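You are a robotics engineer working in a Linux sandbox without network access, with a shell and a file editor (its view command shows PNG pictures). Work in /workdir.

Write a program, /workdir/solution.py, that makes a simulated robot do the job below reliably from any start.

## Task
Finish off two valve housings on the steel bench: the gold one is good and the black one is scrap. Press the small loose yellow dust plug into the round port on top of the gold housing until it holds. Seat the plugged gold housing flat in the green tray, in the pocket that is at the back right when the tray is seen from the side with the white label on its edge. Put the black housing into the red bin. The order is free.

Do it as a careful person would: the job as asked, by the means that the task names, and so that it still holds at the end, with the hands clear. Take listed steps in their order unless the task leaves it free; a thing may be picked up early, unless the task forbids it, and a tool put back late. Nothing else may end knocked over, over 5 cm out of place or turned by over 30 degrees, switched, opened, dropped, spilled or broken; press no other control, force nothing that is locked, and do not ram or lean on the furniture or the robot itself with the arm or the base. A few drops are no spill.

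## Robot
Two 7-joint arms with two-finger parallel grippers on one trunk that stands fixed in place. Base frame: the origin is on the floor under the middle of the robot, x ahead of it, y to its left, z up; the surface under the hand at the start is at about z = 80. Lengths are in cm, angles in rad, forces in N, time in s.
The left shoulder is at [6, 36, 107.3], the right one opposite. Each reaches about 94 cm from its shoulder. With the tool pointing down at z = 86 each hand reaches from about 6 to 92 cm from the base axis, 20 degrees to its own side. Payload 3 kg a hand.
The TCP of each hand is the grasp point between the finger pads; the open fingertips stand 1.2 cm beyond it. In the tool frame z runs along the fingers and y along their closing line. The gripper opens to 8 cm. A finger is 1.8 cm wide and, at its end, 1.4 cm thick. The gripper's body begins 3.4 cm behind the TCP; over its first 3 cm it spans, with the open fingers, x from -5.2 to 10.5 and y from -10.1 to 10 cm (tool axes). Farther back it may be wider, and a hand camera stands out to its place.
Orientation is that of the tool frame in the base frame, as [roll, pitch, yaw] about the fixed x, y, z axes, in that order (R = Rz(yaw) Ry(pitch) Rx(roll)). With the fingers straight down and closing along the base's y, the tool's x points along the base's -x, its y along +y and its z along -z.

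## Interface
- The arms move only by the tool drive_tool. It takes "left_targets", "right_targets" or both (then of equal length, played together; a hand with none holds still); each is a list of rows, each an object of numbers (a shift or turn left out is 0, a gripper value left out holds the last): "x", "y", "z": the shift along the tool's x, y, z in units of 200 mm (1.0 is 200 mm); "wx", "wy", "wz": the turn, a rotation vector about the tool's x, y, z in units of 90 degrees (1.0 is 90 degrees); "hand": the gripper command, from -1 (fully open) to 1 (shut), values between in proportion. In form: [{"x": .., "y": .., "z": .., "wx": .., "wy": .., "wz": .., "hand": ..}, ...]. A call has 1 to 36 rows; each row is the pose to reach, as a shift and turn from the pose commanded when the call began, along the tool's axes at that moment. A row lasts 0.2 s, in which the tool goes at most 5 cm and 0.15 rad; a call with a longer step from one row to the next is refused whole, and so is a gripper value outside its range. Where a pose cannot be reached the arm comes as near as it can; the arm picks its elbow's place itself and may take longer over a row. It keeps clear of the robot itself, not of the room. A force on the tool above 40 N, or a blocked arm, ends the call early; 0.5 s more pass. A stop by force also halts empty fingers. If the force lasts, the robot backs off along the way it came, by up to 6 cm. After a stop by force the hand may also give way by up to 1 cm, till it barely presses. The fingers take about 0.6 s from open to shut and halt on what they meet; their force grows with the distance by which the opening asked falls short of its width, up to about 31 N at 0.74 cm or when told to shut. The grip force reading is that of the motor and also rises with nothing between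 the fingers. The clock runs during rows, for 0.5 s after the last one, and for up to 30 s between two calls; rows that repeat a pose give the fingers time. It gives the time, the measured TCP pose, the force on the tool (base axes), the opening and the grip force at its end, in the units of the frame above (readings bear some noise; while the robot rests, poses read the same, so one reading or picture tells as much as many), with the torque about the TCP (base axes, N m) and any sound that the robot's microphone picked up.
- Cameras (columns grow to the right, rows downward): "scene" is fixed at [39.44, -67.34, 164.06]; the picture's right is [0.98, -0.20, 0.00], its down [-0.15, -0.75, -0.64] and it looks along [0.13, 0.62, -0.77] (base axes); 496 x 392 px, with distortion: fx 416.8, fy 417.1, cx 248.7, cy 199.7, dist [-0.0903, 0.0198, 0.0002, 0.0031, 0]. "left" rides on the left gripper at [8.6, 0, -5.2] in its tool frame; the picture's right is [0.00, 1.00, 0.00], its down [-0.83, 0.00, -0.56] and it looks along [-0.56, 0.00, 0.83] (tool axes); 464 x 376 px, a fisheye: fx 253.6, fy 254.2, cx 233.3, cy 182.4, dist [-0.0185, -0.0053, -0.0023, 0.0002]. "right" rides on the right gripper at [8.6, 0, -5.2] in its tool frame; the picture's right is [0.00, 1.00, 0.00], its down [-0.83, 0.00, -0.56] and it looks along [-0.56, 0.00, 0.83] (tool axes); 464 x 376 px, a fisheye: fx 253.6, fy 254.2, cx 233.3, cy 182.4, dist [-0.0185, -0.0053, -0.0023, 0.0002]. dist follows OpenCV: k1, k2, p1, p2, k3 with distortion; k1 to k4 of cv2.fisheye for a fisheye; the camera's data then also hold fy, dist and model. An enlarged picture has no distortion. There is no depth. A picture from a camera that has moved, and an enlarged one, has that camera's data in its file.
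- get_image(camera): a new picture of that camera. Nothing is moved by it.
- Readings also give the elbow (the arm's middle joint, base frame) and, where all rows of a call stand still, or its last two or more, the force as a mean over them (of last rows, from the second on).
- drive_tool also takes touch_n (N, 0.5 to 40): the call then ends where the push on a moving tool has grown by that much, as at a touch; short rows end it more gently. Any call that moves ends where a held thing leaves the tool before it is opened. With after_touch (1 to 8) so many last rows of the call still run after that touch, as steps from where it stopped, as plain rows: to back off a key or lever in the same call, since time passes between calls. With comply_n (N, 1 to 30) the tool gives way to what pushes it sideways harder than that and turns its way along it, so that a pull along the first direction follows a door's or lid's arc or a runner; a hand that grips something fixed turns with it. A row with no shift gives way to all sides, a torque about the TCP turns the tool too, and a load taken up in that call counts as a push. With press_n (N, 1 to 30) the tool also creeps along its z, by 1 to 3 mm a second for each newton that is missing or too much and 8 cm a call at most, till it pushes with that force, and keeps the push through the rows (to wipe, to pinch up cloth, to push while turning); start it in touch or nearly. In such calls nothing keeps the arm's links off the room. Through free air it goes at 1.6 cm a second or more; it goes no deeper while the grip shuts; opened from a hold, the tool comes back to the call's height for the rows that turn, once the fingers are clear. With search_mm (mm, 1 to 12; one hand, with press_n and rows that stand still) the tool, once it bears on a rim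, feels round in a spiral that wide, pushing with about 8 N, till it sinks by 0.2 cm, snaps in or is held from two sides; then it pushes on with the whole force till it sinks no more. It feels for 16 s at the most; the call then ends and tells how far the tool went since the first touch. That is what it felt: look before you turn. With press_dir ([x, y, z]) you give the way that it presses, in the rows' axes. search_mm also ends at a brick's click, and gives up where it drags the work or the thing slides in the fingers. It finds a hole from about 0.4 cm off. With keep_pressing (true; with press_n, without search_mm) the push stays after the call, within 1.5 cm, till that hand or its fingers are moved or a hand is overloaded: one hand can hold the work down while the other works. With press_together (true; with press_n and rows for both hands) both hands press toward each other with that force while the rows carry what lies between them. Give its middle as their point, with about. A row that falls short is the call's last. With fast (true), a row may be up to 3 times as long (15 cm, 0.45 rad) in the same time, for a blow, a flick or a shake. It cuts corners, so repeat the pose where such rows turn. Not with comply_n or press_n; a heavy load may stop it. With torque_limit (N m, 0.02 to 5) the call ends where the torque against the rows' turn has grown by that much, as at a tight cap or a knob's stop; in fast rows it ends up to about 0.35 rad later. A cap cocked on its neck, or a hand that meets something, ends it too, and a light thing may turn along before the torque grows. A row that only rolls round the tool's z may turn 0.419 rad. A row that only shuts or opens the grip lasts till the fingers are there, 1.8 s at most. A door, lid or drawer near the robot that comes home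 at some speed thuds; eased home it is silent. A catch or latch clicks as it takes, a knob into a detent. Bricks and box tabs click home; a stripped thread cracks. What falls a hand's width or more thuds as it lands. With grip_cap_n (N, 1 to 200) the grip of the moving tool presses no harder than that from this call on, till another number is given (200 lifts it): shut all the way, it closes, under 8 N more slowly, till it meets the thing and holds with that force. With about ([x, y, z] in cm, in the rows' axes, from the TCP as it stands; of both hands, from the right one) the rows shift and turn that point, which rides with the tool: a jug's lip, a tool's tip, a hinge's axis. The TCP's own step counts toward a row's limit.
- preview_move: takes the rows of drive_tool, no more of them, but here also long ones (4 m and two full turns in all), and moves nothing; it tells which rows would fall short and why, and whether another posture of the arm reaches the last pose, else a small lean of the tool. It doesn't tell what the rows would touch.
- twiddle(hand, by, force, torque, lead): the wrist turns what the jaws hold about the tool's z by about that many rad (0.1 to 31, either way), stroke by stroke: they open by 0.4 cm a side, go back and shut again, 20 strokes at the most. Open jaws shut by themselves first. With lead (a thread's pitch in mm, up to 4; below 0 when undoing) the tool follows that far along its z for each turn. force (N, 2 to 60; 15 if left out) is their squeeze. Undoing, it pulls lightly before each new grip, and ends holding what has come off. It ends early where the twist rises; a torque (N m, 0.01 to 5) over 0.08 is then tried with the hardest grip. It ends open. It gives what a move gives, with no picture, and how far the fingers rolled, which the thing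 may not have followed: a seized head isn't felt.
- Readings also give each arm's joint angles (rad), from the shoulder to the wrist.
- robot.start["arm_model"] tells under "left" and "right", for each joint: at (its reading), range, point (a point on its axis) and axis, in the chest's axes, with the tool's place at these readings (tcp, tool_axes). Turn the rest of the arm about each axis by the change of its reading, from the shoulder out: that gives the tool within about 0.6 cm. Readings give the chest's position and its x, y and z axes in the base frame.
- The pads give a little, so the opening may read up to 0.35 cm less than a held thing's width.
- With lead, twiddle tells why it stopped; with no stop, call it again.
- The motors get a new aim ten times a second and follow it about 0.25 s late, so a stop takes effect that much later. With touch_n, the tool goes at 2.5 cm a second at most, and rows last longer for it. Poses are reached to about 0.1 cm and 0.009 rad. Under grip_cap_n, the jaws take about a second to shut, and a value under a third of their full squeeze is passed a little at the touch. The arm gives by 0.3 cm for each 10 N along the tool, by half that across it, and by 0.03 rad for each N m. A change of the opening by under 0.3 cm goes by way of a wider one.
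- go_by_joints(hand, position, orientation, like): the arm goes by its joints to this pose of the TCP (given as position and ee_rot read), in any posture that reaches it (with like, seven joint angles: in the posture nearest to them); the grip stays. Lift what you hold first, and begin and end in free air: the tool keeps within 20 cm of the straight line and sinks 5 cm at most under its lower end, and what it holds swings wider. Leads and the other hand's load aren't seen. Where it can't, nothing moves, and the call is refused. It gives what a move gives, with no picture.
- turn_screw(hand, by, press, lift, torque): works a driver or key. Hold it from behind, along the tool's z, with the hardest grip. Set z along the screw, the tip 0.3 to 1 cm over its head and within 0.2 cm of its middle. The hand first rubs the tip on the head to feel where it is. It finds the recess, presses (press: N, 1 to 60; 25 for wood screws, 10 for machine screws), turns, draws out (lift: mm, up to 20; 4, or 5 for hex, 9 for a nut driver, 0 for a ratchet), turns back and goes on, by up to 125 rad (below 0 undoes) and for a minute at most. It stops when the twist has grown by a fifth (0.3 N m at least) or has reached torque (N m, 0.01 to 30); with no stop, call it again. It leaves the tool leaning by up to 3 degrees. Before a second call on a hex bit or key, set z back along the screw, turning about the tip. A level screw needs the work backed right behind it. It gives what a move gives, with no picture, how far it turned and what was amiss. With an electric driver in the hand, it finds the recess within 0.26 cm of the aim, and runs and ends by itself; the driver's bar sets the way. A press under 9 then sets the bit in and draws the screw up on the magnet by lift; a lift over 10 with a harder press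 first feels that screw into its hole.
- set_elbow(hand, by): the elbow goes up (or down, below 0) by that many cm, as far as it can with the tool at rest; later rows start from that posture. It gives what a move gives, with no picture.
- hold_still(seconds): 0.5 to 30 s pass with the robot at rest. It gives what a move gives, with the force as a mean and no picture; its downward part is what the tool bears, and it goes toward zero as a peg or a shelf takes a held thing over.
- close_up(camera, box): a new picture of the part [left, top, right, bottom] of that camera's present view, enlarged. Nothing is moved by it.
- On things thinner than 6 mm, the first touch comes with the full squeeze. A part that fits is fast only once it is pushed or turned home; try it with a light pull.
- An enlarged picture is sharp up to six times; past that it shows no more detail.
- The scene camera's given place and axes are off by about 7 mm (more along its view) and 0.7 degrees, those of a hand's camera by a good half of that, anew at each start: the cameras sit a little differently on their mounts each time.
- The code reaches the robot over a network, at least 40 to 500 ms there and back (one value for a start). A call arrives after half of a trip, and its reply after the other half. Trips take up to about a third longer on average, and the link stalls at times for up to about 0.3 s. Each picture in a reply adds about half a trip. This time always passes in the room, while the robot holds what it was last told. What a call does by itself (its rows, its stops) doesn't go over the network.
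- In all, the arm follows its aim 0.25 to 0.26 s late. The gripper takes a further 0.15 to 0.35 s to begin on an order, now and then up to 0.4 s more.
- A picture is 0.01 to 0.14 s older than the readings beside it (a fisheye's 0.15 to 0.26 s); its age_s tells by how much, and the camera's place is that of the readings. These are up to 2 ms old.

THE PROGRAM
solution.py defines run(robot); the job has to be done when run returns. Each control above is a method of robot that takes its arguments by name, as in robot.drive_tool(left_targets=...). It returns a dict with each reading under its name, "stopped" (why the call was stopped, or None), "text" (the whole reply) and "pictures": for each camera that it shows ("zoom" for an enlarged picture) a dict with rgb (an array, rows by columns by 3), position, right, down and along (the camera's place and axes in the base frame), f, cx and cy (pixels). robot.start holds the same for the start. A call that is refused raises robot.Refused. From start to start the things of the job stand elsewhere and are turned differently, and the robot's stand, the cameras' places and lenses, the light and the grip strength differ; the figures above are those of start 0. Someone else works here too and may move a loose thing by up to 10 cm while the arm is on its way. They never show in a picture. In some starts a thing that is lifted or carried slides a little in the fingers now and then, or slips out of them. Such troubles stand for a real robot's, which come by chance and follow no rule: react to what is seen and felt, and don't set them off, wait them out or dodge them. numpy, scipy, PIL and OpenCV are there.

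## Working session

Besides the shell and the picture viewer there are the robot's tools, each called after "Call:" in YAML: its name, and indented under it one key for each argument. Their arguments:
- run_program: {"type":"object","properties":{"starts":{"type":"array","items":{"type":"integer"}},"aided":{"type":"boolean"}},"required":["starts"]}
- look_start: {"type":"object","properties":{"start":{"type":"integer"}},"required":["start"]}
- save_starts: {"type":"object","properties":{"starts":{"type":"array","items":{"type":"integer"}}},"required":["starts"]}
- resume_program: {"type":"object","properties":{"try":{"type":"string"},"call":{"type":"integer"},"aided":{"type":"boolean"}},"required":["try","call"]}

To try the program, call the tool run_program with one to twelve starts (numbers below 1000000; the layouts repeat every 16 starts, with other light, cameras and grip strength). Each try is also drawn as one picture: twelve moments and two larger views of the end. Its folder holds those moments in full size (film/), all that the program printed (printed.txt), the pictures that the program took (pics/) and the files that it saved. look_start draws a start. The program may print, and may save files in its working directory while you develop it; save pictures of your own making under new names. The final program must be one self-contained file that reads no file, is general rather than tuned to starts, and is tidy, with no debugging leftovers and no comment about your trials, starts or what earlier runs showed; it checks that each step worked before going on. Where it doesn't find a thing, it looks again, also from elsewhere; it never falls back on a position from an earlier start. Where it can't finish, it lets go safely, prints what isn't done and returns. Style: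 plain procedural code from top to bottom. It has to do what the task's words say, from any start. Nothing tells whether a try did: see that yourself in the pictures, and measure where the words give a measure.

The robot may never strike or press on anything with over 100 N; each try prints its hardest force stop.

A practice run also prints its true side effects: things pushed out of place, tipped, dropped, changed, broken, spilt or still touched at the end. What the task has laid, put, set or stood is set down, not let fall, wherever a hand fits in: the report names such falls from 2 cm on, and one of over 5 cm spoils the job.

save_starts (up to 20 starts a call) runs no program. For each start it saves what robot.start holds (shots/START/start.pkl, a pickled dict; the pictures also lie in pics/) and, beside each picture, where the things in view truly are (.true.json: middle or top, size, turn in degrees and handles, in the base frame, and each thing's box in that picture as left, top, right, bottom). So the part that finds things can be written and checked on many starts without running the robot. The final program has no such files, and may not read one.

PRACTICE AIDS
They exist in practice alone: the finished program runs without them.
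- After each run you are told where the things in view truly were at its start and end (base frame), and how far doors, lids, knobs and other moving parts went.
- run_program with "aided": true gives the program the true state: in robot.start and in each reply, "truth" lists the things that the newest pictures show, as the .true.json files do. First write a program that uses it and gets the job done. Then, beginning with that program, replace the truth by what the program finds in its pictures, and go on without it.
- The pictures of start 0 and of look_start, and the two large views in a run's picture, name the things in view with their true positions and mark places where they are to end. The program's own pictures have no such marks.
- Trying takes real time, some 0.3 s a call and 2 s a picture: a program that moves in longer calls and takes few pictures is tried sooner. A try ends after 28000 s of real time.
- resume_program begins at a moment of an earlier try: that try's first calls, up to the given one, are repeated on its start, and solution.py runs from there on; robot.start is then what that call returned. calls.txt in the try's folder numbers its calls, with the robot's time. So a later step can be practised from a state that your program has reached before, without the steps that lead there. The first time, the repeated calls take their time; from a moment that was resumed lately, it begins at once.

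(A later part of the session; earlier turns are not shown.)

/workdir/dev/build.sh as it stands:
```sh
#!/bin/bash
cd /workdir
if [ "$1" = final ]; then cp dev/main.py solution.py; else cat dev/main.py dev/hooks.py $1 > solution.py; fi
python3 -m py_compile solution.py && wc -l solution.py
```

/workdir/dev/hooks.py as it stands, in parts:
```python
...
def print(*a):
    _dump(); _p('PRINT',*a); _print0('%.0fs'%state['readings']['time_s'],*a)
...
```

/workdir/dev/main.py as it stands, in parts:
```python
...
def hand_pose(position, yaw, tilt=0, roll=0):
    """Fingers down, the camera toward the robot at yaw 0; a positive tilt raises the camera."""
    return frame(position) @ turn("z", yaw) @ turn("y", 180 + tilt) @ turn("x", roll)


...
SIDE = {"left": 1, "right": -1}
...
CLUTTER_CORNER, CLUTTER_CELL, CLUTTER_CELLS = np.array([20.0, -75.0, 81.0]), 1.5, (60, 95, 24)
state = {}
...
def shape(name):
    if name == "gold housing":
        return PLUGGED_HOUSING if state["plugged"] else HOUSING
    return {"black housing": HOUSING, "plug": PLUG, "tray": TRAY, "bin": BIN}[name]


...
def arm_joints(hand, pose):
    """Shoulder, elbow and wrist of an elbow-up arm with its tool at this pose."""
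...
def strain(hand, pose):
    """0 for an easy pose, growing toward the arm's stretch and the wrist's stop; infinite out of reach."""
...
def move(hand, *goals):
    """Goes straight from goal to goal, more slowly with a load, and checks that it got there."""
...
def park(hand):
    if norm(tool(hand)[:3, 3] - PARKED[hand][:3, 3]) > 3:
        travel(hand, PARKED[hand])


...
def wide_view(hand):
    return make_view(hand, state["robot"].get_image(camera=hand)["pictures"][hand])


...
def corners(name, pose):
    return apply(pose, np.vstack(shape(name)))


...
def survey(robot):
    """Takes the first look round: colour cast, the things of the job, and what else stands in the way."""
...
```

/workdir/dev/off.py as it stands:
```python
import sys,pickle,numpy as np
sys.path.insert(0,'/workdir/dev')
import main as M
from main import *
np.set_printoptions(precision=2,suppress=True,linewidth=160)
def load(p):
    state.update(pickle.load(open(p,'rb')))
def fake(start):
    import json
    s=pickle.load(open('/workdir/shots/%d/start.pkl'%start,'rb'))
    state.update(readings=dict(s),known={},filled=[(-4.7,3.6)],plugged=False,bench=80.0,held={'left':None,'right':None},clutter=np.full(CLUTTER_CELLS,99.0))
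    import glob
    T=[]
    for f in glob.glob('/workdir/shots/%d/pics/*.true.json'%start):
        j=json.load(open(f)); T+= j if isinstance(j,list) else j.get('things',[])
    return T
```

```bash
cd /workdir; sed -n '30,200p' runs/011_start0/log.txt | cut -c1-230
```

```text
  41.8 #16 rest plug [54.14, 18.04, 80.92] [-1.8, -0.1, -0.0] score 0.93 TRUE [54.0, 18.0, 81.0] yaw -90.0 tilt 0  
  43.3   l 3  [54.19, 17.91, 82.08, -1.98, 0.0, -0.02] w 4.0 F [0.8, 0.3, 0.4] j7 0.391 el 134
  44.5   l 3  [54.12, 18.06, 82.09, -1.98, 0.0, -0.02] w 4.0 F [-0.1, 0.1, 0.7] j7 0.389 el 134
  46.0   l 2  [54.12, 18.05, 82.09, -1.98, 0.0, -0.02] w 1.91 F [-0.2, 0.2, 0.2] j7 0.389 el 134
  47.4   l 2  [54.12, 18.05, 82.12, -1.98, 0.0, -0.02] w 1.2 F [0.2, -0.1, 1.1] j7 0.389 el 134
  48.9   l 4  [54.03, 18.09, 85.0, -1.98, 0.0, -0.02] w 1.2 F [0.1, -0.2, 0.7] j7 0.374 el 136
  48.9 #17 fit plug [54.04, 18.16, 83.8] [-1.8, 0.1, -0.0] score 1.00 TRUE [53.9, 18.1, 83.9] yaw -90.0 tilt 0  inhand [-0.01, 0.07, 1.2] [179.8, -0.1, 179.9]
  54.5   l 20  [65.06, 9.55, 102.8, 38.71, -0.69, 0.38] w 1.19 F [-0.4, -0.5, -0.3] j7 1.138 el 135
  57.3   l 11  [64.75, 9.6, 86.16, 38.59, -0.63, 0.44] w 1.17 F [0.2, -0.8, 0.0] j7 1.169 el 130
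  57.3 #18 rest gold housing [64.87, 8.22, 81.01] [-96.3, -0.0, 0.8] score 0.87 TRUE [64.8, 8.2, 81.1] yaw -96.0 tilt 0  
  57.3 #19 fit plug [64.72, 9.52, 85.03] [38.8, 0.4, 0.2] score 1.00 TRUE [64.7, 9.5, 85.1] yaw -49.0 tilt 1  inhand [0.09, -0.04, 1.13] [179.7, -1.0, -179.4]
  59.1   l 3  [64.66, 9.6, 84.74, 38.71, -1.32, 1.12] w 1.17 F [-0.4, -0.3, -0.4] j7 1.176 el 129
  60.3   l 3  [64.7, 9.71, 84.53, 38.71, -1.32, 1.18] w 1.17 F [-0.6, 0.4, 0.0] j7 1.176 el 129
  61.6   l 3  [64.77, 9.59, 84.51, 38.71, -1.32, 1.18] w 1.17 F [0.3, 1.2, -0.2] j7 1.176 el 129
  63.8   l 5 {'press_n': 16, 'search_mm': 3} [64.88, 9.55, 83.76, 38.54, -1.32, 1.01] w 1.17 F [0.9, 0.0, 1.5] j7 1.176 el 129 the left tool went since the first touch: [0.09, -0.03, -0.05] heard: snap stopped in row 5 (left hand)
  65.3   l 2  [64.87, 9.55, 83.76, 38.54, -1.32, 1.01] w 2.94 F [0.2, 0.1, 0.9] j7 1.176 el 129
  66.7   l 4  [64.85, 9.5, 88.77, 38.48, -1.32, 1.07] w 2.94 F [0.4, 1.0, 0.3] j7 1.164 el 131
  66.7 #20 rest gold housing [64.98, 8.2, 81.01] [-96.3, 0.0, 0.7] score 0.88 TRUE [64.9, 8.2, 81.1] yaw -96.0 tilt 0  
  70.9   l 16  [54.99, 9.92, 113.96, 0.21, 14.78, 0.21] w 2.94 F [-0.9, -0.4, 0.8] j7 0.454 el 138
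  70.9 #21 guess tray [76.37, 10.03, 80.72] [88.1, 0.0, 0.0] score 0.86 TRUE [76.2, 10.0, 80.8] yaw -92.0 tilt 0  
  70.9 #22 guess gold housing [65.08, 8.2, 80.92] [-96.2, -0.0, 0.1] score 1.00 TRUE [64.9, 8.2, 81.1] yaw -96.0 tilt 0  
  74.8   l 2  [55.0, 9.92, 113.96, 0.21, 14.78, 0.21] w 8.0 F [0.6, 0.0, 0.1] j7 0.454 el 138
  79.6   l 20  [62.23, 8.65, 94.24, -138.29, 15.24, 0.21] w 8.0 F [-0.3, -0.3, 0.0] j7 -1.548 el 134
  82.0   l 9  [64.87, 8.32, 87.18, -186.19, 14.9, 0.21] w 8.0 F [-0.5, -0.5, -0.8] j7 -2.314 el 130
  82.0 #23 rest gold housing [65.03, 8.16, 80.97] [-96.3, -0.0, 0.0] score 1.00 TRUE [64.9, 8.2, 81.1] yaw -96.0 tilt 0  
  83.5   l 3  [64.88, 8.31, 85.22, -186.19, 14.9, 0.21] w 8.0 F [0.9, -0.7, 0.8] j7 -2.285 el 129
  85.9   l 9 {'touch_n': 4} [64.64, 8.22, 82.69, -186.19, 14.9, 0.21] w 8.0 F [-0.8, -0.1, -0.4] j7 -2.243 el 128
  85.9 #24 rest gold housing [65.04, 8.17, 80.98] [-96.5, 0.0, -0.1] score 1.00 TRUE [64.9, 8.2, 81.1] yaw -96.0 tilt 0  
  87.4   l 3  [64.64, 8.14, 82.28, -186.19, 14.9, 0.21] w 8.0 F [-0.1, 0.3, 0.5] j7 -2.236 el 128
  88.7   l 3  [64.74, 8.13, 82.36, -186.19, 15.01, 0.21] w 8.0 F [0.0, -0.2, 0.6] j7 -2.238 el 128
  90.1   l 2  [64.75, 8.12, 82.38, -186.59, 15.01, 0.21] w 6.68 F [1.2, 0.3, -0.4] j7 -2.244 el 128
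  91.5   l 2  [64.76, 8.12, 82.29, -186.59, 14.9, 0.21] w 5.97 F [0.7, 0.1, -0.5] j7 -2.244 el 128
  93.0   l 4  [64.64, 8.12, 85.31, -186.59, 14.9, 0.21] w 5.97 F [0.1, 0.3, -0.8] j7 -2.285 el 129
  93.0 #25 fit gold housing [64.91, 8.11, 84.03] [-96.3, 0.2, -1.1] score 1.00 TRUE [64.8, 8.1, 84.1] yaw -96.0 tilt 0  inhand [-0.07, -0.02, 1.3] [89.8, -0.0, 164.0]
  95.9   l 10  [79.62, 5.45, 84.92, -182.41, 15.99, -0.03] w 5.97 F [0.2, 1.0, -1.3] j7 -2.442 el 118
  95.9 #26 rest tray [76.21, 10.1, 80.71] [-91.9, 0.0, 0.1] score 0.98 TRUE [76.2, 10.0, 80.8] yaw -92.0 tilt 0  
  95.9 #27 fit gold housing [79.94, 5.41, 83.71] [-92.3, 0.2, -0.4] score 1.00 TRUE [79.8, 5.4, 83.8] yaw -92.0 tilt 1  inhand [-0.03, 0.02, 1.25] [89.9, -0.2, 163.6]
  95.9 PRINT Could not yet seat the gold housing in the tray: the pocket is out of reach with this grip
  97.7   l 3  [79.62, 5.56, 85.95, -182.29, 15.99, -0.03] w 5.97 F [-0.9, -0.3, -1.0] j7 -2.447 el 119
 100.8   l 12  [64.71, 8.23, 84.28, -186.3, 16.5, 0.03] w 5.97 F [-0.4, 0.2, 0.6] j7 -2.232 el 129
 104.8   l 20 {'touch_n': 4} [64.79, 8.2, 82.3, -186.36, 16.39, 0.09] w 5.97 F [0.0, -1.0, 0.0] j7 -2.201 el 128 stopped in row 17 (left hand): the force on the tool changed by as much as was asked; the commanded pose now l
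 106.2   l 2  [64.79, 8.19, 82.3, -186.42, 16.5, 0.09] w 7.76 F [0.0, -0.3, -0.6] j7 -2.201 el 128
 107.7   l 4  [64.8, 8.47, 87.3, -186.3, 16.5, 0.09] w 7.76 F [0.6, 1.0, 0.2] j7 -2.283 el 130
 108.7   l 2  [64.8, 8.47, 87.28, -186.3, 16.5, 0.09] w 7.76 F [-0.5, 0.1, 0.4] j7 -2.283 el 130
 113.5   l 20  [50.87, 31.76, 108.58, -48.28, 4.01, 0.03] w 7.76 F [-0.1, 0.9, -0.7] j7 -0.775 el 140
 115.9   l 9  [46.07, 40.08, 115.94, -0.32, -0.17, 0.21] w 7.76 F [-0.1, 0.7, 0.1] j7 -0.201 el 139
 118.0   r 7  [54.83, -27.73, 114.01, -0.21, 15.18, 0.03] w 7.98 F [-0.6, -0.5, 0.0] j7 0.147 el 139
 118.0 #28 guess black housing [62.78, -6.13, 80.89] [95.1, 0.1, -0.1] score 1.00 TRUE [62.6, -5.6, 81.1] yaw 95.0 tilt 0  
 121.4   r 9  [66.33, -6.96, 102.82, -22.32, 9.91, -0.21] w 7.98 F [0.3, 0.3, -0.7] j7 0.798 el 132
 121.4 #29 fit black housing [62.66, -5.9, 81.01] [95.1, 0.1, 0.1] score 0.97 TRUE [62.6, -5.6, 81.1] yaw 95.0 tilt 0  
 121.4 #30 fit black housing [62.75, -5.5, 80.92] [95.2, 0.1, -0.0] score 1.00 TRUE [62.6, -5.6, 81.1] yaw 95.0 tilt 0 mount [0.17, -0.19, -0.02, -0.21, 0.49, 0.01] 
 127.6   r 23  [55.2, -5.64, 93.87, 58.19, -9.91, -0.03] w 7.98 F [-0.4, -0.4, -0.3] j7 -0.524 el 137
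 127.6 #31 fit black housing [62.62, -5.51, 80.87] [95.0, 0.1, -0.0] score 0.94 TRUE [62.6, -5.6, 81.1] yaw 95.0 tilt 0  
 127.6 #32 fit black housing [62.68, -5.6, 80.93] [95.3, 0.1, 0.1] score 0.94 TRUE [62.6, -5.6, 81.1] yaw 95.0 tilt 0 mount [0.08, -0.18, -0.07, -0.18, 0.47, -0.11] 
 132.5   r 17  [69.83, -5.72, 95.48, 108.21, 10.03, -0.21] w 7.98 F [-1.0, 0.7, 0.7] j7 -1.232 el 128
 132.5 #33 fit black housing [62.67, -5.67, 81.09] [95.6, 0.1, -0.1] score 0.96 TRUE [62.6, -5.6, 81.1] yaw 95.0 tilt 0  
 132.5 #34 fit black housing [62.66, -5.67, 81.06] [95.6, -0.0, -0.1] score 0.88 TRUE [62.6, -5.6, 81.1] yaw 95.0 tilt 0 mount [0.05, -0.29, -0.14, -0.47, 0.44, -0.35] 
 138.3   r 20  [59.96, -5.94, 108.65, 188.08, 28.02, 0.09] w 7.98 F [-0.4, -1.2, -0.3] j7 -2.487 el 139
 140.1   r 6  [60.06, -6.07, 94.41, 188.08, 27.9, 0.09] w 7.98 F [0.1, -0.4, 0.2] j7 -2.1 el 136
 140.1 #35 fit black housing [62.55, -5.67, 80.74] [95.5, -0.0, 0.2] score 0.69 TRUE [62.6, -5.6, 81.1] yaw 95.0 tilt 0  
 140.1 #36 fit black housing [62.66, -5.66, 81.0] [95.5, 0.0, -0.2] score 0.86 TRUE [62.6, -5.6, 81.1] yaw 95.0 tilt 0 mount [0.04, -0.29, -0.09, -0.4, 0.46, -0.27] 
 145.2   r 20  [57.15, -18.17, 113.92, 83.11, 20.97, 0.09] w 7.98 F [0.8, -0.7, 0.1] j7 -0.929 el 138
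 148.9   r 15  [54.98, -27.94, 113.99, -0.21, 15.07, 0.03] w 7.98 F [0.9, 0.1, 0.3] j7 0.141 el 139
 148.9 #37 guess bin [56.14, -29.06, 86.21] [-45.1, -0.2, 0.1] score 1.00 TRUE [56.1, -29.0, 86.2] yaw -45.0 tilt 0  
 148.9 #38 guess black housing [62.66, -5.64, 80.96] [95.5, 0.0, -0.1] score 1.00 TRUE [62.6, -5.6, 81.1] yaw 95.0 tilt 0  
 152.0   r 2  [54.98, -27.94, 113.99, -0.21, 15.07, 0.03] w 5.4 F [-0.7, 0.0, -0.2] j7 0.141 el 139
 155.9   r 16  [62.68, -7.24, 87.06, 95.32, 11.92, 0.21] w 5.4 F [0.7, -0.7, -0.7] j7 -0.838 el 129
 155.9 #39 rest black housing [62.61, -5.69, 80.95] [95.4, -0.2, -0.1] score 1.00 TRUE [62.6, -5.6, 81.1] yaw 95.0 tilt 0  
 157.4   r 3  [62.56, -7.23, 85.1, 95.32, 11.92, 0.21] w 5.4 F [0.4, 0.0, 0.4] j7 -0.82 el 128
 160.0   r 10 {'touch_n': 4} [62.87, -7.41, 82.14, 95.32, 12.03, 0.21] w 5.4 F [-0.3, 0.5, 0.4] j7 -0.805 el 127
 160.0 #40 rest black housing [62.62, -5.71, 80.96] [95.6, -0.4, -0.1] score 1.00 TRUE [62.6, -5.6, 81.1] yaw 95.0 tilt 0  
 161.5   r 3  [62.86, -7.4, 81.89, 95.32, 11.92, 0.21] w 5.4 F [-0.3, -0.2, -0.3] j7 -0.803 el 127
 163.0   r 2  [62.86, -7.41, 81.9, 95.2, 11.52, 0.26] w 3.51 F [0.8, 0.2, 0.7] j7 -0.805 el 127
 164.2   r 2  [62.86, -7.41, 81.9, 95.32, 11.46, 0.38] w 2.79 F [0.2, 1.2, 0.7] j7 -0.805 el 127
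 165.6   r 4  [62.91, -7.39, 84.9, 95.2, 11.46, 0.32] w 2.79 F [-0.1, 0.7, 0.0] j7 -0.829 el 128
 168.7   r 24  [61.72, -12.93, 98.45, 103.8, 11.92, 0.38] w 0.01 F [0.4, -1.0, 0.3] j7 -1.136 el 135 heard: thud stopped in row 12 (right hand): the held thing left the tool; the commanded pose is now the measured one
 168.7 PRINT Could not yet put the black housing into the bin: the black housing slipped out of the fingers
 170.1   r 2  [61.7, -12.75, 98.44, 103.8, 11.92, 0.32] w 1.8 F [0.1, -0.4, 0.0] j7 -1.136 el 135
 171.6   r 4  [61.64, -12.47, 103.48, 103.8, 11.92, 0.32] w 1.8 F [-0.5, -0.4, 0.0] j7 -1.176 el 136
 173.2   r 2  [61.64, -12.47, 103.47, 103.91, 11.92, 0.32] w 7.97 F [0.2, 0.1, 0.0] j7 -1.176 el 136
 177.3   r 17  [45.74, -43.85, 115.86, -0.09, -0.11, 0.09] w 7.97 F [-0.2, 0.3, -0.1] j7 -0.239 el 139
 180.0   l 10  [55.03, 9.91, 114.29, -0.38, 14.61, 0.32] w 7.76 F [0.3, -0.1, -0.8] j7 0.487 el 137
 180.0 #41 guess tray [76.32, 10.01, 80.74] [88.0, 0.1, 0.1] score 0.90 TRUE [76.2, 10.0, 80.8] yaw -92.0 tilt 0  
 180.0 #42 guess gold housing [65.1, 8.19, 80.94] [-96.0, -0.0, 0.1] score 1.00 TRUE [65.0, 8.2, 81.1] yaw -96.0 tilt 0  
 183.2   l 2  [55.03, 9.94, 114.3, -0.38, 14.61, 0.38] w 7.76 F [0.2, -0.3, -0.3] j7 0.485 el 138
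 187.9   l 20  [62.17, 8.57, 94.46, -138.17, 15.24, -0.44] w 7.76 F [0.3, 0.4, 0.6] j7 -1.422 el 133
 190.3   l 9  [64.88, 8.02, 87.33, -186.3, 15.18, -0.49] w 7.76 F [-0.6, -0.8, -0.3] j7 -2.143 el 128
 190.3 #43 rest gold housing [65.1, 8.2, 80.96] [-96.1, -0.0, 0.1] score 1.00 TRUE [65.0, 8.2, 81.1] yaw -96.0 tilt 0  
 191.8   l 3  [64.91, 8.18, 85.5, -186.3, 15.18, -0.49] w 7.76 F [0.6, 0.4, 1.3] j7 -2.119 el 127
 194.4   l 10 {'touch_n': 4} [64.74, 8.09, 82.83, -186.3, 15.18, -0.49] w 7.76 F [-0.6, -0.1, -0.6] j7 -2.079 el 126
 194.4 #44 rest gold housing [65.13, 8.19, 80.97] [-96.2, -0.0, -0.0] score 1.00 TRUE [65.0, 8.2, 81.1] yaw -96.0 tilt 0  
 195.9   l 3  [64.75, 8.13, 82.46, -186.3, 15.18, -0.49] w 7.76 F [-0.3, -0.1, -0.8] j7 -2.075 el 126
 197.2   l 3  [64.83, 8.14, 82.34, -186.3, 15.18, -0.49] w 7.76 F [-0.3, 0.5, 1.1] j7 -2.075 el 126
 198.6   l 2  [64.84, 8.18, 82.34, -186.3, 15.18, -0.49] w 6.62 F [0.3, -0.4, -0.5] j7 -2.075 el 126
 200.4   l 2  [64.84, 8.17, 82.33, -186.3, 15.18, -0.49] w 5.97 F [-0.7, -0.2, -0.1] j7 -2.075 el 126
 201.8   l 4  [64.78, 8.27, 85.01, -186.82, 15.3, -0.49] w 5.97 F [-0.3, -1.4, 0.1] j7 -2.121 el 127
 201.8 #45 fit gold housing [65.04, 8.22, 83.64] [-96.6, 0.1, -0.9] score 1.00 TRUE [64.9, 8.2, 83.8] yaw -97.0 tilt 0  inhand [-0.1, 0.01, 1.39] [89.8, -0.7, 163.8]
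 204.9   l 10  [79.62, 5.01, 85.26, -182.41, 16.5, -1.01] w 0.0 F [-0.5, -0.2, 0.0] j7 -2.332 el 116 stopped in row 10 (left hand): the held thing left the tool; the commanded pose is now the measured one
 204.9 PRINT Could not yet seat the gold housing in the tray: the gold housing slipped out of the fingers
 206.4   l 2  [79.62, 5.01, 85.27, -182.41, 16.5, -1.07] w 1.81 F [0.4, -0.9, -0.3] j7 -2.332 el 116
 207.8   l 4  [79.64, 5.15, 90.3, -182.41, 16.5, -1.07] w 1.81 F [0.4, -0.4, -0.6] j7 -2.36 el 119
 209.5   l 2  [79.71, 5.11, 90.39, -182.41, 16.5, -1.01] w 8.0 F [-0.3, 0.1, -0.5] j7 -2.361 el 119
 214.2   l 20  [54.59, 30.95, 109.26, -47.3, 4.18, -0.09] w 8.0 F [-0.5, 0.1, -0.1] j7 -0.782 el 140
 216.6   l 9  [45.93, 40.01, 115.77, -0.09, 0.0, 0.21] w 8.0 F [0.3, 0.9, -0.1] j7 -0.347 el 138
 218.7   r 7  [54.94, -27.73, 114.13, 0.03, 14.73, 0.03] w 7.97 F [-0.1, -0.4, 0.0] j7 0.136 el 139
 218.7 #46 guess bin [56.14, -29.04, 86.23] [-45.0, -0.2, 0.1] score 1.00 TRUE [56.1, -29.0, 86.2] yaw -45.0 tilt 0  
 218.7 #47 guess black housing [65.98, -6.71, 81.35] [5.8, -0.0, 90.0] score 1.00 TRUE [65.9, -6.7, 81.4] yaw -174.0 tilt 90  
 221.9   r 2  [54.92, -27.72, 114.13, 0.03, 14.73, 0.03] w 4.69 F [-0.2, -1.2, 0.4] j7 0.136 el 139
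 226.6   r 20  [64.6, -12.04, 94.51, 137.49, -6.3, -0.21] w 4.69 F [-0.7, -1.2, 0.2] j7 -1.906 el 132
 229.0   r 9  [68.05, -6.32, 87.55, 185.79, -13.98, -0.21] w 4.69 F [0.2, 1.6, -0.6] j7 -2.604 el 122
 229.0 #48 rest black housing [65.89, -6.8, 81.3] [5.7, -0.1, 90.0] score 0.99 TRUE [65.9, -6.7, 81.4] yaw -174.0 tilt 90  
 230.5   r 3  [68.03, -6.51, 85.65, 185.67, -13.98, -0.21] w 4.69 F [0.0, 0.6, 0.1] j7 -2.602 el 121
 232.9   r 9 {'touch_n': 4} [67.99, -6.61, 82.89, 185.67, -13.98, -0.21] w 4.69 F [-0.4, 0.2, 0.6] j7 -2.601 el 120
 232.9 #49 rest black housing [65.9, -6.8, 81.3] [5.7, 0.3, 90.1] score 0.57 TRUE [65.9, -6.7, 81.4] yaw -174.0 tilt 90  
 234.6   r 4  [67.84, -6.55, 87.92, 185.67, -13.98, -0.21] w 4.69 F [0.3, -0.1, -0.3] j7 -2.604 el 122
 236.1   r 2  [67.84, -6.54, 87.92, 185.67, -13.98, -0.21] w 7.98 F [0.0, 0.0, 0.0] j7 -2.604 el 122
 240.9   r 20  [61.78, -16.83, 113.77, 96.18, 0.11, -0.02] w 7.98 F [0.2, -0.4, -0.8] j7 -1.307 el 138
 244.9   r 17  [54.96, -27.81, 114.02, -0.03, 15.01, 0.09] w 7.98 F [-0.6, -0.3, 0.6] j7 0.134 el 139
 244.9 #50 guess black housing [65.98, -6.75, 81.34] [5.8, -0.0, 90.0] score 1.00 TRUE [65.9, -6.7, 81.4] yaw -174.0 tilt 90  
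 247.1   r 2  [54.97, -27.81, 114.01, -0.03, 15.01, 0.09] w 4.71 F [0.5, -0.4, -0.4] j7 0.134 el 139
 251.8   r 20  [64.54, -11.91, 94.42, 137.6, -6.19, 0.21] w 4.71 F [-0.1, 0.5, 0.4] j7 -1.874 el 132
 254.3   r 9  [68.19, -6.62, 87.54, 185.67, -13.98, -0.21] w 4.71 F [0.1, 0.2, -0.1] j7 -2.585 el 121
 254.3 #51 rest black housing [65.91, -6.78, 81.31] [5.7, -0.0, 90.0] score 0.97 TRUE [65.9, -6.7, 81.4] yaw -174.0 tilt 90  
 255.8   r 3  [68.15, -6.66, 85.67, 185.67, -13.98, -0.21] w 4.71 F [0.1, 0.3, 0.5] j7 -2.581 el 120
 258.2   r 9 {'touch_n': 4} [68.05, -6.62, 82.91, 185.67, -13.98, -0.21] w 4.71 F [0.3, -0.1, -0.9] j7 -2.578 el 119
 258.2 #52 rest black housing [65.88, -6.8, 81.3] [5.7, 0.3, 90.1] score 0.57 TRUE [65.9, -6.7, 81.4] yaw -174.0 tilt 90  
 259.9   r 4  [68.16, -6.83, 87.91, 185.67, -13.98, -0.21] w 4.71 F [0.3, -1.0, -0.7] j7 -2.588 el 122
 261.4   r 2  [68.16, -6.83, 87.9, 185.67, -13.98, -0.21] w 8.0 F [-0.5, 0.2, -0.1] j7 -2.588 el 122
 266.1   r 20  [61.73, -17.02, 113.96, 96.12, -0.23, -0.09] w 8.0 F [0.3, -1.4, -0.6] j7 -1.306 el 138
 270.2   r 17  [54.92, -27.92, 114.16, -0.21, 15.13, 0.21] w 8.0 F [-1.0, -0.3, -0.4] j7 0.134 el 139
 270.2 #53 guess black housing [65.96, -6.76, 81.34] [5.8, -0.0, 90.0] score 1.00 TRUE [65.9, -6.7, 81.4] yaw -174.0 tilt 90  
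 272.4   r 2  [54.9, -28.03, 114.16, -0.21, 15.13, 0.21] w 4.69 F [0.6, 0.4, 0.4] j7 0.131 el 139
 277.1   r 20  [64.71, -12.14, 94.62, 137.49, -6.42, -0.21] w 4.69 F [-0.5, -0.4, 0.0] j7 -1.847 el 132
 279.5   r 9  [68.22, -6.72, 87.48, 185.61, -13.87, 0.09] w 4.69 F [-0.3, -0.4, 0.2] j7 -2.562 el 121
 279.5 #54 rest black housing [65.89, -6.78, 81.31] [5.7, -0.1, 90.1] score 0.97 TRUE [65.9, -6.7, 81.4] yaw -174.0 tilt 90  
 281.0   r 3  [68.02, -6.8, 85.47, 185.61, -13.87, 0.09] w 4.69 F [0.1, 0.3, 0.0] j7 -2.557 el 120
 283.5   r 9 {'touch_n': 4} [68.05, -6.53, 83.1, 185.61, -13.87, 0.09] w 4.69 F [0.2, -0.5, -0.6] j7 -2.555 el 119
 283.5 #55 rest black housing [65.91, -6.76, 81.3] [5.7, 0.2, 90.1] score 0.59 TRUE [65.9, -6.7, 81.4] yaw -174.0 tilt 90  
 285.2   r 4  [68.1, -6.31, 88.27, 185.61, -13.87, 0.09] w 4.69 F [-0.9, -0.3, -0.5] j7 -2.56 el 121
 286.6   r 2  [68.1, -6.31, 88.26, 185.61, -13.87, 0.09] w 7.99 F [-0.4, 0.4, -0.6] j7 -2.56 el 121
 291.3   r 20  [58.47, -22.28, 107.47, 47.82, 7.51, 0.09] w 7.99 F [0.5, 1.3, -0.2] j7 -0.504 el 138
 293.8   r 9  [54.87, -27.96, 114.04, -0.09, 14.73, 0.03] w 7.99 F [-0.1, 0.2, -0.4] j7 0.129 el 139
 293.8 #56 guess black housing [65.97, -6.73, 81.33] [5.9, -0.0, 90.0] score 1.00 TRUE [65.9, -6.7, 81.4] yaw -174.0 tilt 90  
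 295.9   r 2  [54.88, -27.95, 114.03, -0.09, 14.73, 0.03] w 4.7 F [0.7, 0.0, 0.4] j7 0.127 el 139
 300.6   r 20  [64.62, -12.12, 94.55, 137.83, -6.42, -0.02] w 4.7 F [-0.4, 0.7, 1.0] j7 -1.85 el 131
 303.1   r 9  [68.05, -6.64, 87.66, 185.79, -14.09, -0.02] w 4.7 F [0.1, -0.6, 0.1] j7 -2.562 el 121
 303.1 #57 rest black housing [65.88, -6.76, 81.32] [5.7, -0.0, 90.0] score 0.97 TRUE [65.9, -6.7, 81.4] yaw -174.0 tilt 90  
 304.6   r 3  [68.06, -6.62, 85.57, 185.67, -14.09, -0.02] w 4.7 F [-0.6, 0.2, -0.4] j7 -2.56 el 120
 307.0   r 9 {'touch_n': 4} [68.08, -6.56, 82.93, 185.67, -14.09, -0.02] w 4.7 F [-1.7, -0.3, 0.6] j7 -2.559 el 119
 307.0 #58 rest black housing [65.89, -6.78, 81.33] [5.7, 0.3, 90.1] score 0.57 TRUE [65.9, -6.7, 81.4] yaw -174.0 tilt 90  
 308.7   r 4  [67.9, -6.5, 87.87, 185.67, -14.09, -0.02] w 4.7 F [0.2, -0.6, 0.5] j7 -2.562 el 121
 310.1   r 2  [67.9, -6.49, 87.87, 185.67, -14.09, -0.02] w 7.97 F [0.5, 0.9, 0.7] j7 -2.562 el 121
 314.9   r 20  [61.7, -16.81, 113.94, 96.0, -0.11, -0.21] w 7.97 F [-0.1, 0.9, -0.5] j7 -1.293 el 138
 319.0   r 17  [54.95, -27.9, 114.06, -0.03, 15.07, -0.21] w 7.97 F [0.4, 0.3, -0.8] j7 0.127 el 139
 319.0 #59 guess black housing [65.95, -6.77, 81.33] [5.8, 0.0, 90.0] score 1.00 TRUE [65.9, -6.7, 81.4] yaw -174.0 tilt 90  
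 319.0 PRINT Could not yet put the black housing into the bin: the black housing does not stay where it was seen
 320.8   r 2  [54.95, -27.9, 114.06, -0.03, 15.07, -0.21] w 7.97 F [0.5, 0.7, -0.1] j7 0.127 el 139
 322.9   r 7  [45.94, -43.75, 115.72, 0.15, -0.11, -0.09] w 7.97 F [-0.1, -0.3, -0.4] j7 -0.325 el 139
 322.9 PRINT Not done: seat the gold housing in the tray; put the black housing into the bin
```

```bash
cd /workdir && cat > dev/clut.py <<'EOF'
import sys; sys.path.insert(0,'/workdir/dev')
from off import *
ims=[]
for p in sys.argv[1:]:
    load(p)
    solid=state['clutter']<=0
    h=solid.sum(axis=2)*CLUTTER_CELL
    im=cv2.applyColorMap(np.clip(h*10,0,255).astype(np.uint8),cv2.COLORMAP_JET); im[h==0]=230
    im=cv2.resize(im,None,fx=6,fy=6,interpolation=cv2.INTER_NEAREST)
    for n,P in state['known'].items():
        c=corners(n,P); uv=((c[:,:2]-CLUTTER_CORNER[:2])/CLUTTER_CELL*6+3)[:,::-1]
        cv2.polylines(im,[cv2.convexHull(uv.astype(np.int32))],True,(0,0,0))
    ims.append(im[::-1,::-1])
while len(ims)%3 and len(ims)>3: ims.append(ims[0]*0)
cv2.imwrite('/workdir/view/clut.png',np.vstack([np.hstack(ims[i:i+3]) for i in range(0,len(ims),3)]))
EOF
python3 dev/clut.py runs/011_start0/state1.pkl; python3 - <<'EOF'
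import cv2,numpy as np
a=cv2.imread('/workdir/runs/011_start0/sheet2.jpg'); b=cv2.imread('/workdir/runs/011_start0/sheet1.jpg'); c=cv2.imread('/workdir/view/clut.png')
top=np.hstack([a[:310,:620],b[:310,:930]])
bot=np.zeros((c.shape[0],top.shape[1],3),np.uint8); bot[:,:c.shape[1]]=c
l=cv2.imread('/workdir/runs/011_start0/pics/003_left.png'); r=cv2.imread('/workdir/runs/011_start0/pics/004_right.png')
bot[:360,600:1064]=l[:360]; bot[:360,1070:1534]=r[:360]
cv2.imwrite('/workdir/view/a.png',np.vstack([top,bot]))
EOF
```

```text
(no output)
```

View /workdir/view/a.png

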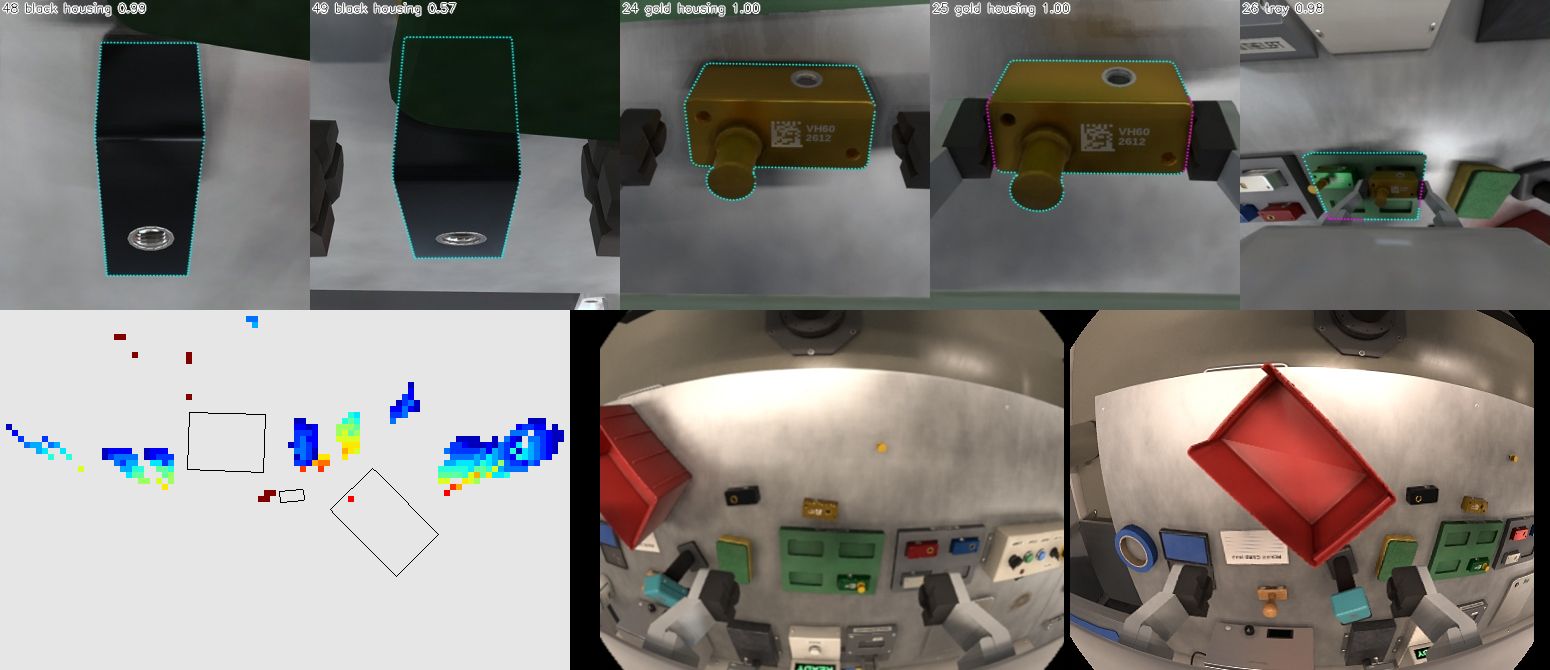

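```bash
cd /workdir
cat > dev/exp_views.py <<'EOF'

def run(robot):
    state.update(robot=robot, readings=dict(robot.start), known={}, filled=[], plugged=False, bench=80.0,
                 held={hand: None for hand in SIDE}, mount={hand: np.zeros(6) for hand in SIDE},
                 aim={}, white={}, lens={}, calibrated=set(), clutter=np.full(CLUTTER_CELLS, 99.0))
    survey(robot)
    V=[('start',state['lens'][h]) for h in SIDE]+[('look',wide_view(h)) for h in SIDE]
    for h,ps in (('left',[hand_pose((76,22,112),0,32),hand_pose((42,26,108),0,-5),hand_pose((60,30,112),-90,10)]),('right',[hand_pose((76,-22,112),0,32),hand_pose((42,-12,108),0,-5),hand_pose((62,-10,112),90,10)])):
        for i,p in enumerate(ps):
            move(h,p); V.append(('x%d'%i,wide_view(h)))
        park(h)
    for _,v in V: v['tints']={}
    _pickle.dump((V,{k:v for k,v in state.items() if k!='robot'}),open('views.pkl','wb'))
EOF
dev/build.sh dev/exp_views.py
```

```text
1145 solution.py
```

Call:
run_program:
  starts: [3,6,13,15]

```text
start 3: the program crashed; ended at 13 s after 17 calls; force stops 0; side effects: none; picture: runs/012_start3/film.png
truly, at the start (base frame, cm): valve housing middle [62.7, -7.0, 81.1], turned -19.0 degrees; green tray fourth pocket top [84.6, 0.2, 80.8], turned -92.0 degrees; valve housing middle [54.1, -11.5, 81.1], turned 70.0 degrees; reject bin top [58.8, -40.9, 80.4], turned -8.0 degrees; reject bin middle [58.8, -40.9, 86.2], turned -8.0 degrees; code reader middle [82.4, -24.9, 88.3], turned -160.0 degrees; dust plug middle [59.0, 13.0, 81.0], turned -90.0 degrees
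truly, at the end (base frame, cm): valve housing middle [62.7, -7.0, 81.1], turned -19.0 degrees; green tray fourth pocket top [84.6, 0.2, 80.8], turned -92.0 degrees; valve housing middle [54.1, -11.5, 81.1], turned 70.0 degrees; reject bin top [58.8, -40.9, 80.4], turned -8.0 degrees; valve housing middle [77.5, 22.2, 81.9], turned -89.0 degrees; reject bin middle [58.8, -40.9, 86.2], turned -8.0 degrees; dust plug middle [59.0, 13.0, 81.0], turned -90.0 degrees; dust plug middle [84.8, 10.9, 83.5], turned -92.0 degrees; valve housing middle [77.3, 31.6, 81.9], turned -89.0 degrees; valve housing middle [84.7, 22.4, 81.9], turned -89.0 degrees; part tray middle [81.0, 27.0, 80.8], turned -89.0 degrees; valve housing middle [85.0, 9.6, 81.9], turned -92.0 degrees; part tray middle [81.2, 5.0, 80.8], turned -92.0 degrees; code reader middle [82.4, -24.9, 88.3], turned -160.0 degrees; cell lamp switch middle [79.5, 43.2, 86.7], turned to 90.0 degrees (shut 0.0, open 90.0); start button middle [79.5, 48.2, 86.2], slid to -0.0 (shut 0.0, open 0.4)
truly, parts that move: cell lamp switch turns from 0 (shut) to 90 (open) degrees: 90 at the start, 90 to 90 on the way, 90 at the end; start button slides from 0 (shut) to 4 (open) mm: -0 at the start, -0 to -0 on the way, -0 at the end
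Traceback (most recent call last):
  File "solution.py", line 1142, in run
    move(h,p); V.append(('x%d'%i,wide_view(h)))
    ~~~~^^^^^
  File "solution.py", line 344, in move
    raise RuntimeError(f"the {hand} hand did not get to its goal ({stopped})")
RuntimeError: the left hand did not get to its goal (None)

start 6: the program crashed; ended at 11 s after 17 calls; force stops 0; side effects: none; picture: runs/012_start6/film.png
truly, at the start (base frame, cm): valve housing middle [59.5, 2.4, 81.1], turned 107.0 degrees; green tray fourth pocket top [74.6, 10.2, 80.8], turned -92.0 degrees; valve housing middle [39.8, -2.1, 81.1], turned 43.0 degrees; reject bin top [54.0, -23.3, 80.4], turned 2.0 degrees; code reader middle [72.4, -14.9, 88.3], turned -160.0 degrees; reject bin middle [54.0, -23.3, 86.2], turned 2.0 degrees; dust plug middle [49.0, 23.0, 81.0], turned -90.0 degrees; dust plug middle [74.8, 20.9, 83.5], turned -92.0 degrees; valve housing middle [67.5, 32.2, 81.9], turned -89.0 degrees; sponge middle [71.0, -4.0, 81.6]; part tray middle [71.2, 15.0, 80.8], turned -92.0 degrees; valve housing middle [75.0, 19.6, 81.9], turned -92.0 degrees
truly, at the end (base frame, cm): valve housing middle [59.5, 2.4, 81.1], turned 107.0 degrees; green tray fourth pocket top [74.6, 10.2, 80.8], turned -92.0 degrees; valve housing middle [39.8, -2.1, 81.1], turned 43.0 degrees; reject bin top [54.0, -23.3, 80.4], turned 2.0 degrees; dust plug middle [74.8, 20.9, 83.5], turned -92.0 degrees; reject bin middle [54.0, -23.3, 86.2], turned 2.0 degrees; valve housing middle [75.0, 19.6, 81.9], turned -92.0 degrees; part tray middle [71.2, 15.0, 80.8], turned -92.0 degrees; code reader middle [72.4, -14.9, 88.3], turned -160.0 degrees; valve housing middle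 [67.5, 32.2, 81.9], turned -89.0 degrees; valve housing middle [74.7, 32.4, 81.9], turned -89.0 degrees; route card middle [69.0, -32.0, 80.1], turned -87.0 degrees; part tray middle [71.0, 37.0, 80.8], turned -89.0 degrees; dust plug middle [49.0, 23.0, 81.0], turned -90.0 degrees; test button middle [94.5, 11.5, 85.2], slid to -0.0 (shut 0.0, open 0.4); sponge middle [71.0, -4.0, 81.6]
truly, parts that move: test button slides from 0 (shut) to 4 (open) mm: -0 at the start, -0 to -0 on the way, -0 at the end
Traceback (most recent call last):
  File "solution.py", line 1142, in run
    move(h,p); V.append(('x%d'%i,wide_view(h)))
    ~~~~^^^^^
  File "solution.py", line 344, in move
    raise RuntimeError(f"the {hand} hand did not get to its goal ({stopped})")
RuntimeError: the left hand did not get to its goal (None)

start 13: the program crashed; ended at 11 s after 17 calls; force stops 0; side effects: none; picture: runs/012_start13/film.png
truly, at the start (base frame, cm): valve housing middle [69.9, 1.4, 81.1], turned 72.0 degrees; green tray fourth pocket top [84.6, 5.2, 80.8], turned -92.0 degrees; valve housing middle [63.4, -6.8, 81.1], turned 71.0 degrees; reject bin top [54.6, -25.7, 80.4], turned -174.0 degrees; reject bin middle [54.6, -25.7, 86.2], turned -174.0 degrees; dust plug middle [59.0, 18.0, 81.0], turned -90.0 degrees; code reader middle [82.4, -19.9, 88.3], turned -160.0 degrees; route card middle [79.0, -37.0, 80.1], turned -87.0 degrees; sponge middle [81.0, -9.0, 81.6]; valve housing middle [77.5, 27.2, 81.9], turned -89.0 degrees
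truly, at the end (base frame, cm): valve housing middle [69.9, 1.4, 81.1], turned 72.0 degrees; green tray fourth pocket top [84.6, 5.2, 80.8], turned -92.0 degrees; valve housing middle [63.4, -6.8, 81.1], turned 71.0 degrees; reject bin top [54.6, -25.7, 80.4], turned -174.0 degrees; reject bin middle [54.6, -25.7, 86.2], turned -174.0 degrees; dust plug middle [59.0, 18.0, 81.0], turned -90.0 degrees; dust plug middle [84.8, 15.9, 83.5], turned -92.0 degrees; valve housing middle [77.5, 27.2, 81.9], turned -89.0 degrees; valve housing middle [85.0, 14.6, 81.9], turned -92.0 degrees; part tray middle [81.2, 10.0, 80.8], turned -92.0 degrees; valve housing middle [84.7, 27.4, 81.9], turned -89.0 degrees; part tray middle [81.0, 32.0, 80.8], turned -89.0 degrees; valve housing middle [77.3, 36.6, 81.9], turned -89.0 degrees; code reader middle [82.4, -19.9, 88.3], turned -160.0 degrees; cell lamp switch middle [79.5, 48.2, 86.7], turned to 90.0 degrees (shut 0.0, open 90.0); route card middle [79.0, -37.0, 80.1], turned -87.0 degrees
truly, parts that move: cell lamp switch turns from 0 (shut) to 90 (open) degrees: 90 at the start, 90 to 90 on the way, 90 at the end
Traceback (most recent call last):
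  File "solution.py", line 1142, in run
    move(h,p); V.append(('x%d'%i,wide_view(h)))
    ~~~~^^^^^
  File "solution.py", line 344, in move
    raise RuntimeError(f"the {hand} hand did not get to its goal ({stopped})")
RuntimeError: the left hand did not get to its goal (None)

start 15: the program crashed; ended at 14 s after 20 calls; force stops 0; side effects: none; picture: runs/012_start15/film.png
truly, at the start (base frame, cm): valve housing middle [47.0, 1.1, 81.1], turned 14.0 degrees; green tray fourth pocket top [74.6, 5.2, 80.8], turned -92.0 degrees; valve housing middle [39.8, -9.2, 81.1], turned 109.0 degrees; reject bin top [48.3, -22.0, 80.4], turned 90.0 degrees; code reader middle [72.4, -19.9, 88.3], turned -160.0 degrees; reject bin middle [48.3, -22.0, 86.2], turned 90.0 degrees; route card middle [69.0, -37.0, 80.1], turned -87.0 degrees; rubber stamp middle [80.0, -34.0, 83.9], turned -86.0 degrees; valve housing middle [67.5, 27.2, 81.9], turned -88.0 degrees; dust plug middle [74.8, 15.9, 83.5], turned -92.0 degrees; dust plug middle [49.0, 18.0, 81.0], turned -90.0 degrees; valve housing middle [67.3, 36.6, 81.9], turned -88.0 degrees; valve housing middle [74.7, 27.4, 81.9], turned -88.0 degrees; part tray middle [71.0, 32.0, 80.8], turned -88.0 degrees; valve housing middle [75.0, 14.6, 81.9], turned -92.0 degrees; sponge middle [71.0, -9.0, 81.6]
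truly, at the end (base frame, cm): valve housing middle [47.0, 1.1, 81.1], turned 14.0 degrees; green tray fourth pocket top [74.6, 5.2, 80.8], turned -92.0 degrees; valve housing middle [39.8, -9.2, 81.1], turned 109.0 degrees; reject bin top [48.3, -22.0, 80.4], turned 90.0 degrees; dust plug middle [74.8, 15.9, 83.5], turned -92.0 degrees; reject bin middle [48.3, -22.0, 86.2], turned 90.0 degrees; valve housing middle [75.0, 14.6, 81.9], turned -92.0 degrees; code reader middle [72.4, -19.9, 88.3], turned -160.0 degrees; valve housing middle [67.5, 27.2, 81.9], turned -88.0 degrees; valve housing middle [74.7, 27.4, 81.9], turned -88.0 degrees; part tray middle [71.2, 10.0, 80.8], turned -92.0 degrees; part tray middle [71.0, 32.0, 80.8], turned -88.0 degrees; valve housing middle [67.3, 36.6, 81.9], turned -88.0 degrees; dust plug middle [49.0, 18.0, 81.0], turned -90.0 degrees; route card middle [69.0, -37.0, 80.1], turned -87.0 degrees; tester clamp middle [103.5, 20.0, 94.6], turned to 100.0 degrees (shut 0.0, open 100.0)
truly, parts that move: tester clamp turns from 0 (shut) to 100 (open) degrees: 100 at the start, 100 to 100 on the way, 100 at the end
Traceback (most recent call last):
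  File "solution.py", line 1142, in run
    move(h,p); V.append(('x%d'%i,wide_view(h)))
    ~~~~^^^^^
  File "solution.py", line 344, in move
    raise RuntimeError(f"the {hand} hand did not get to its goal ({stopped})")
RuntimeError: the left hand did not get to its goal (None)
```

```bash
cd /workdir && python3 - <<'EOF'
import sys; sys.path.insert(0,'dev')
from off import *
for h,p in (('left',hand_pose((76,22,112),0,32)),('left',hand_pose((42,26,108),0,-5)),('left',hand_pose((60,30,112),-90,10)),('left',hand_pose((74,16,108),-120,30)),('right',hand_pose((74,-16,108),120,30)),('right',hand_pose((42,-12,108),0,-5)),('left',hand_pose((68, 4, 110), -90, 25)),('right',hand_pose((64, -10, 112), 90, 25))):
    s,e,w=arm_joints(h,p); print(h,p[:3,3],strain(h,p),norm(w-s))
EOF
sed -i 's/hand_pose((76,22,112),0,32),hand_pose((42,26,108),0,-5),hand_pose((60,30,112),-90,10)/hand_pose((42,26,108),0,-5),hand_pose((74,16,108),-120,30)/; s/hand_pose((76,-22,112),0,32),hand_pose((42,-12,108),0,-5),hand_pose((62,-10,112),90,10)/hand_pose((42,-12,108),0,-5),hand_pose((74,-16,108),120,30)/' dev/exp_views.py
sed -i "s/    for h,ps in/    park('right')\n    for h,ps in/" dev/exp_views.py; dev/build.sh dev/exp_views.py
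```

```text
left [ 76.  22. 112.] inf 79.56793186266908
left [ 42.  26. 108.] 0.0 34.00367406542073
left [ 60.  30. 112.] 0.0 52.73726787219991
left [ 74.  16. 108.] 0.0 63.2643871714005
right [ 74. -16. 108.] 0.0 63.2643871714005
right [ 42. -12. 108.] 0.0 39.09689447725048
left [ 68.   4. 110.] 1.4018988124639833 69.80379762492797
right [ 64. -10. 112.] 0.0 64.38278645786697
1146 solution.py
```

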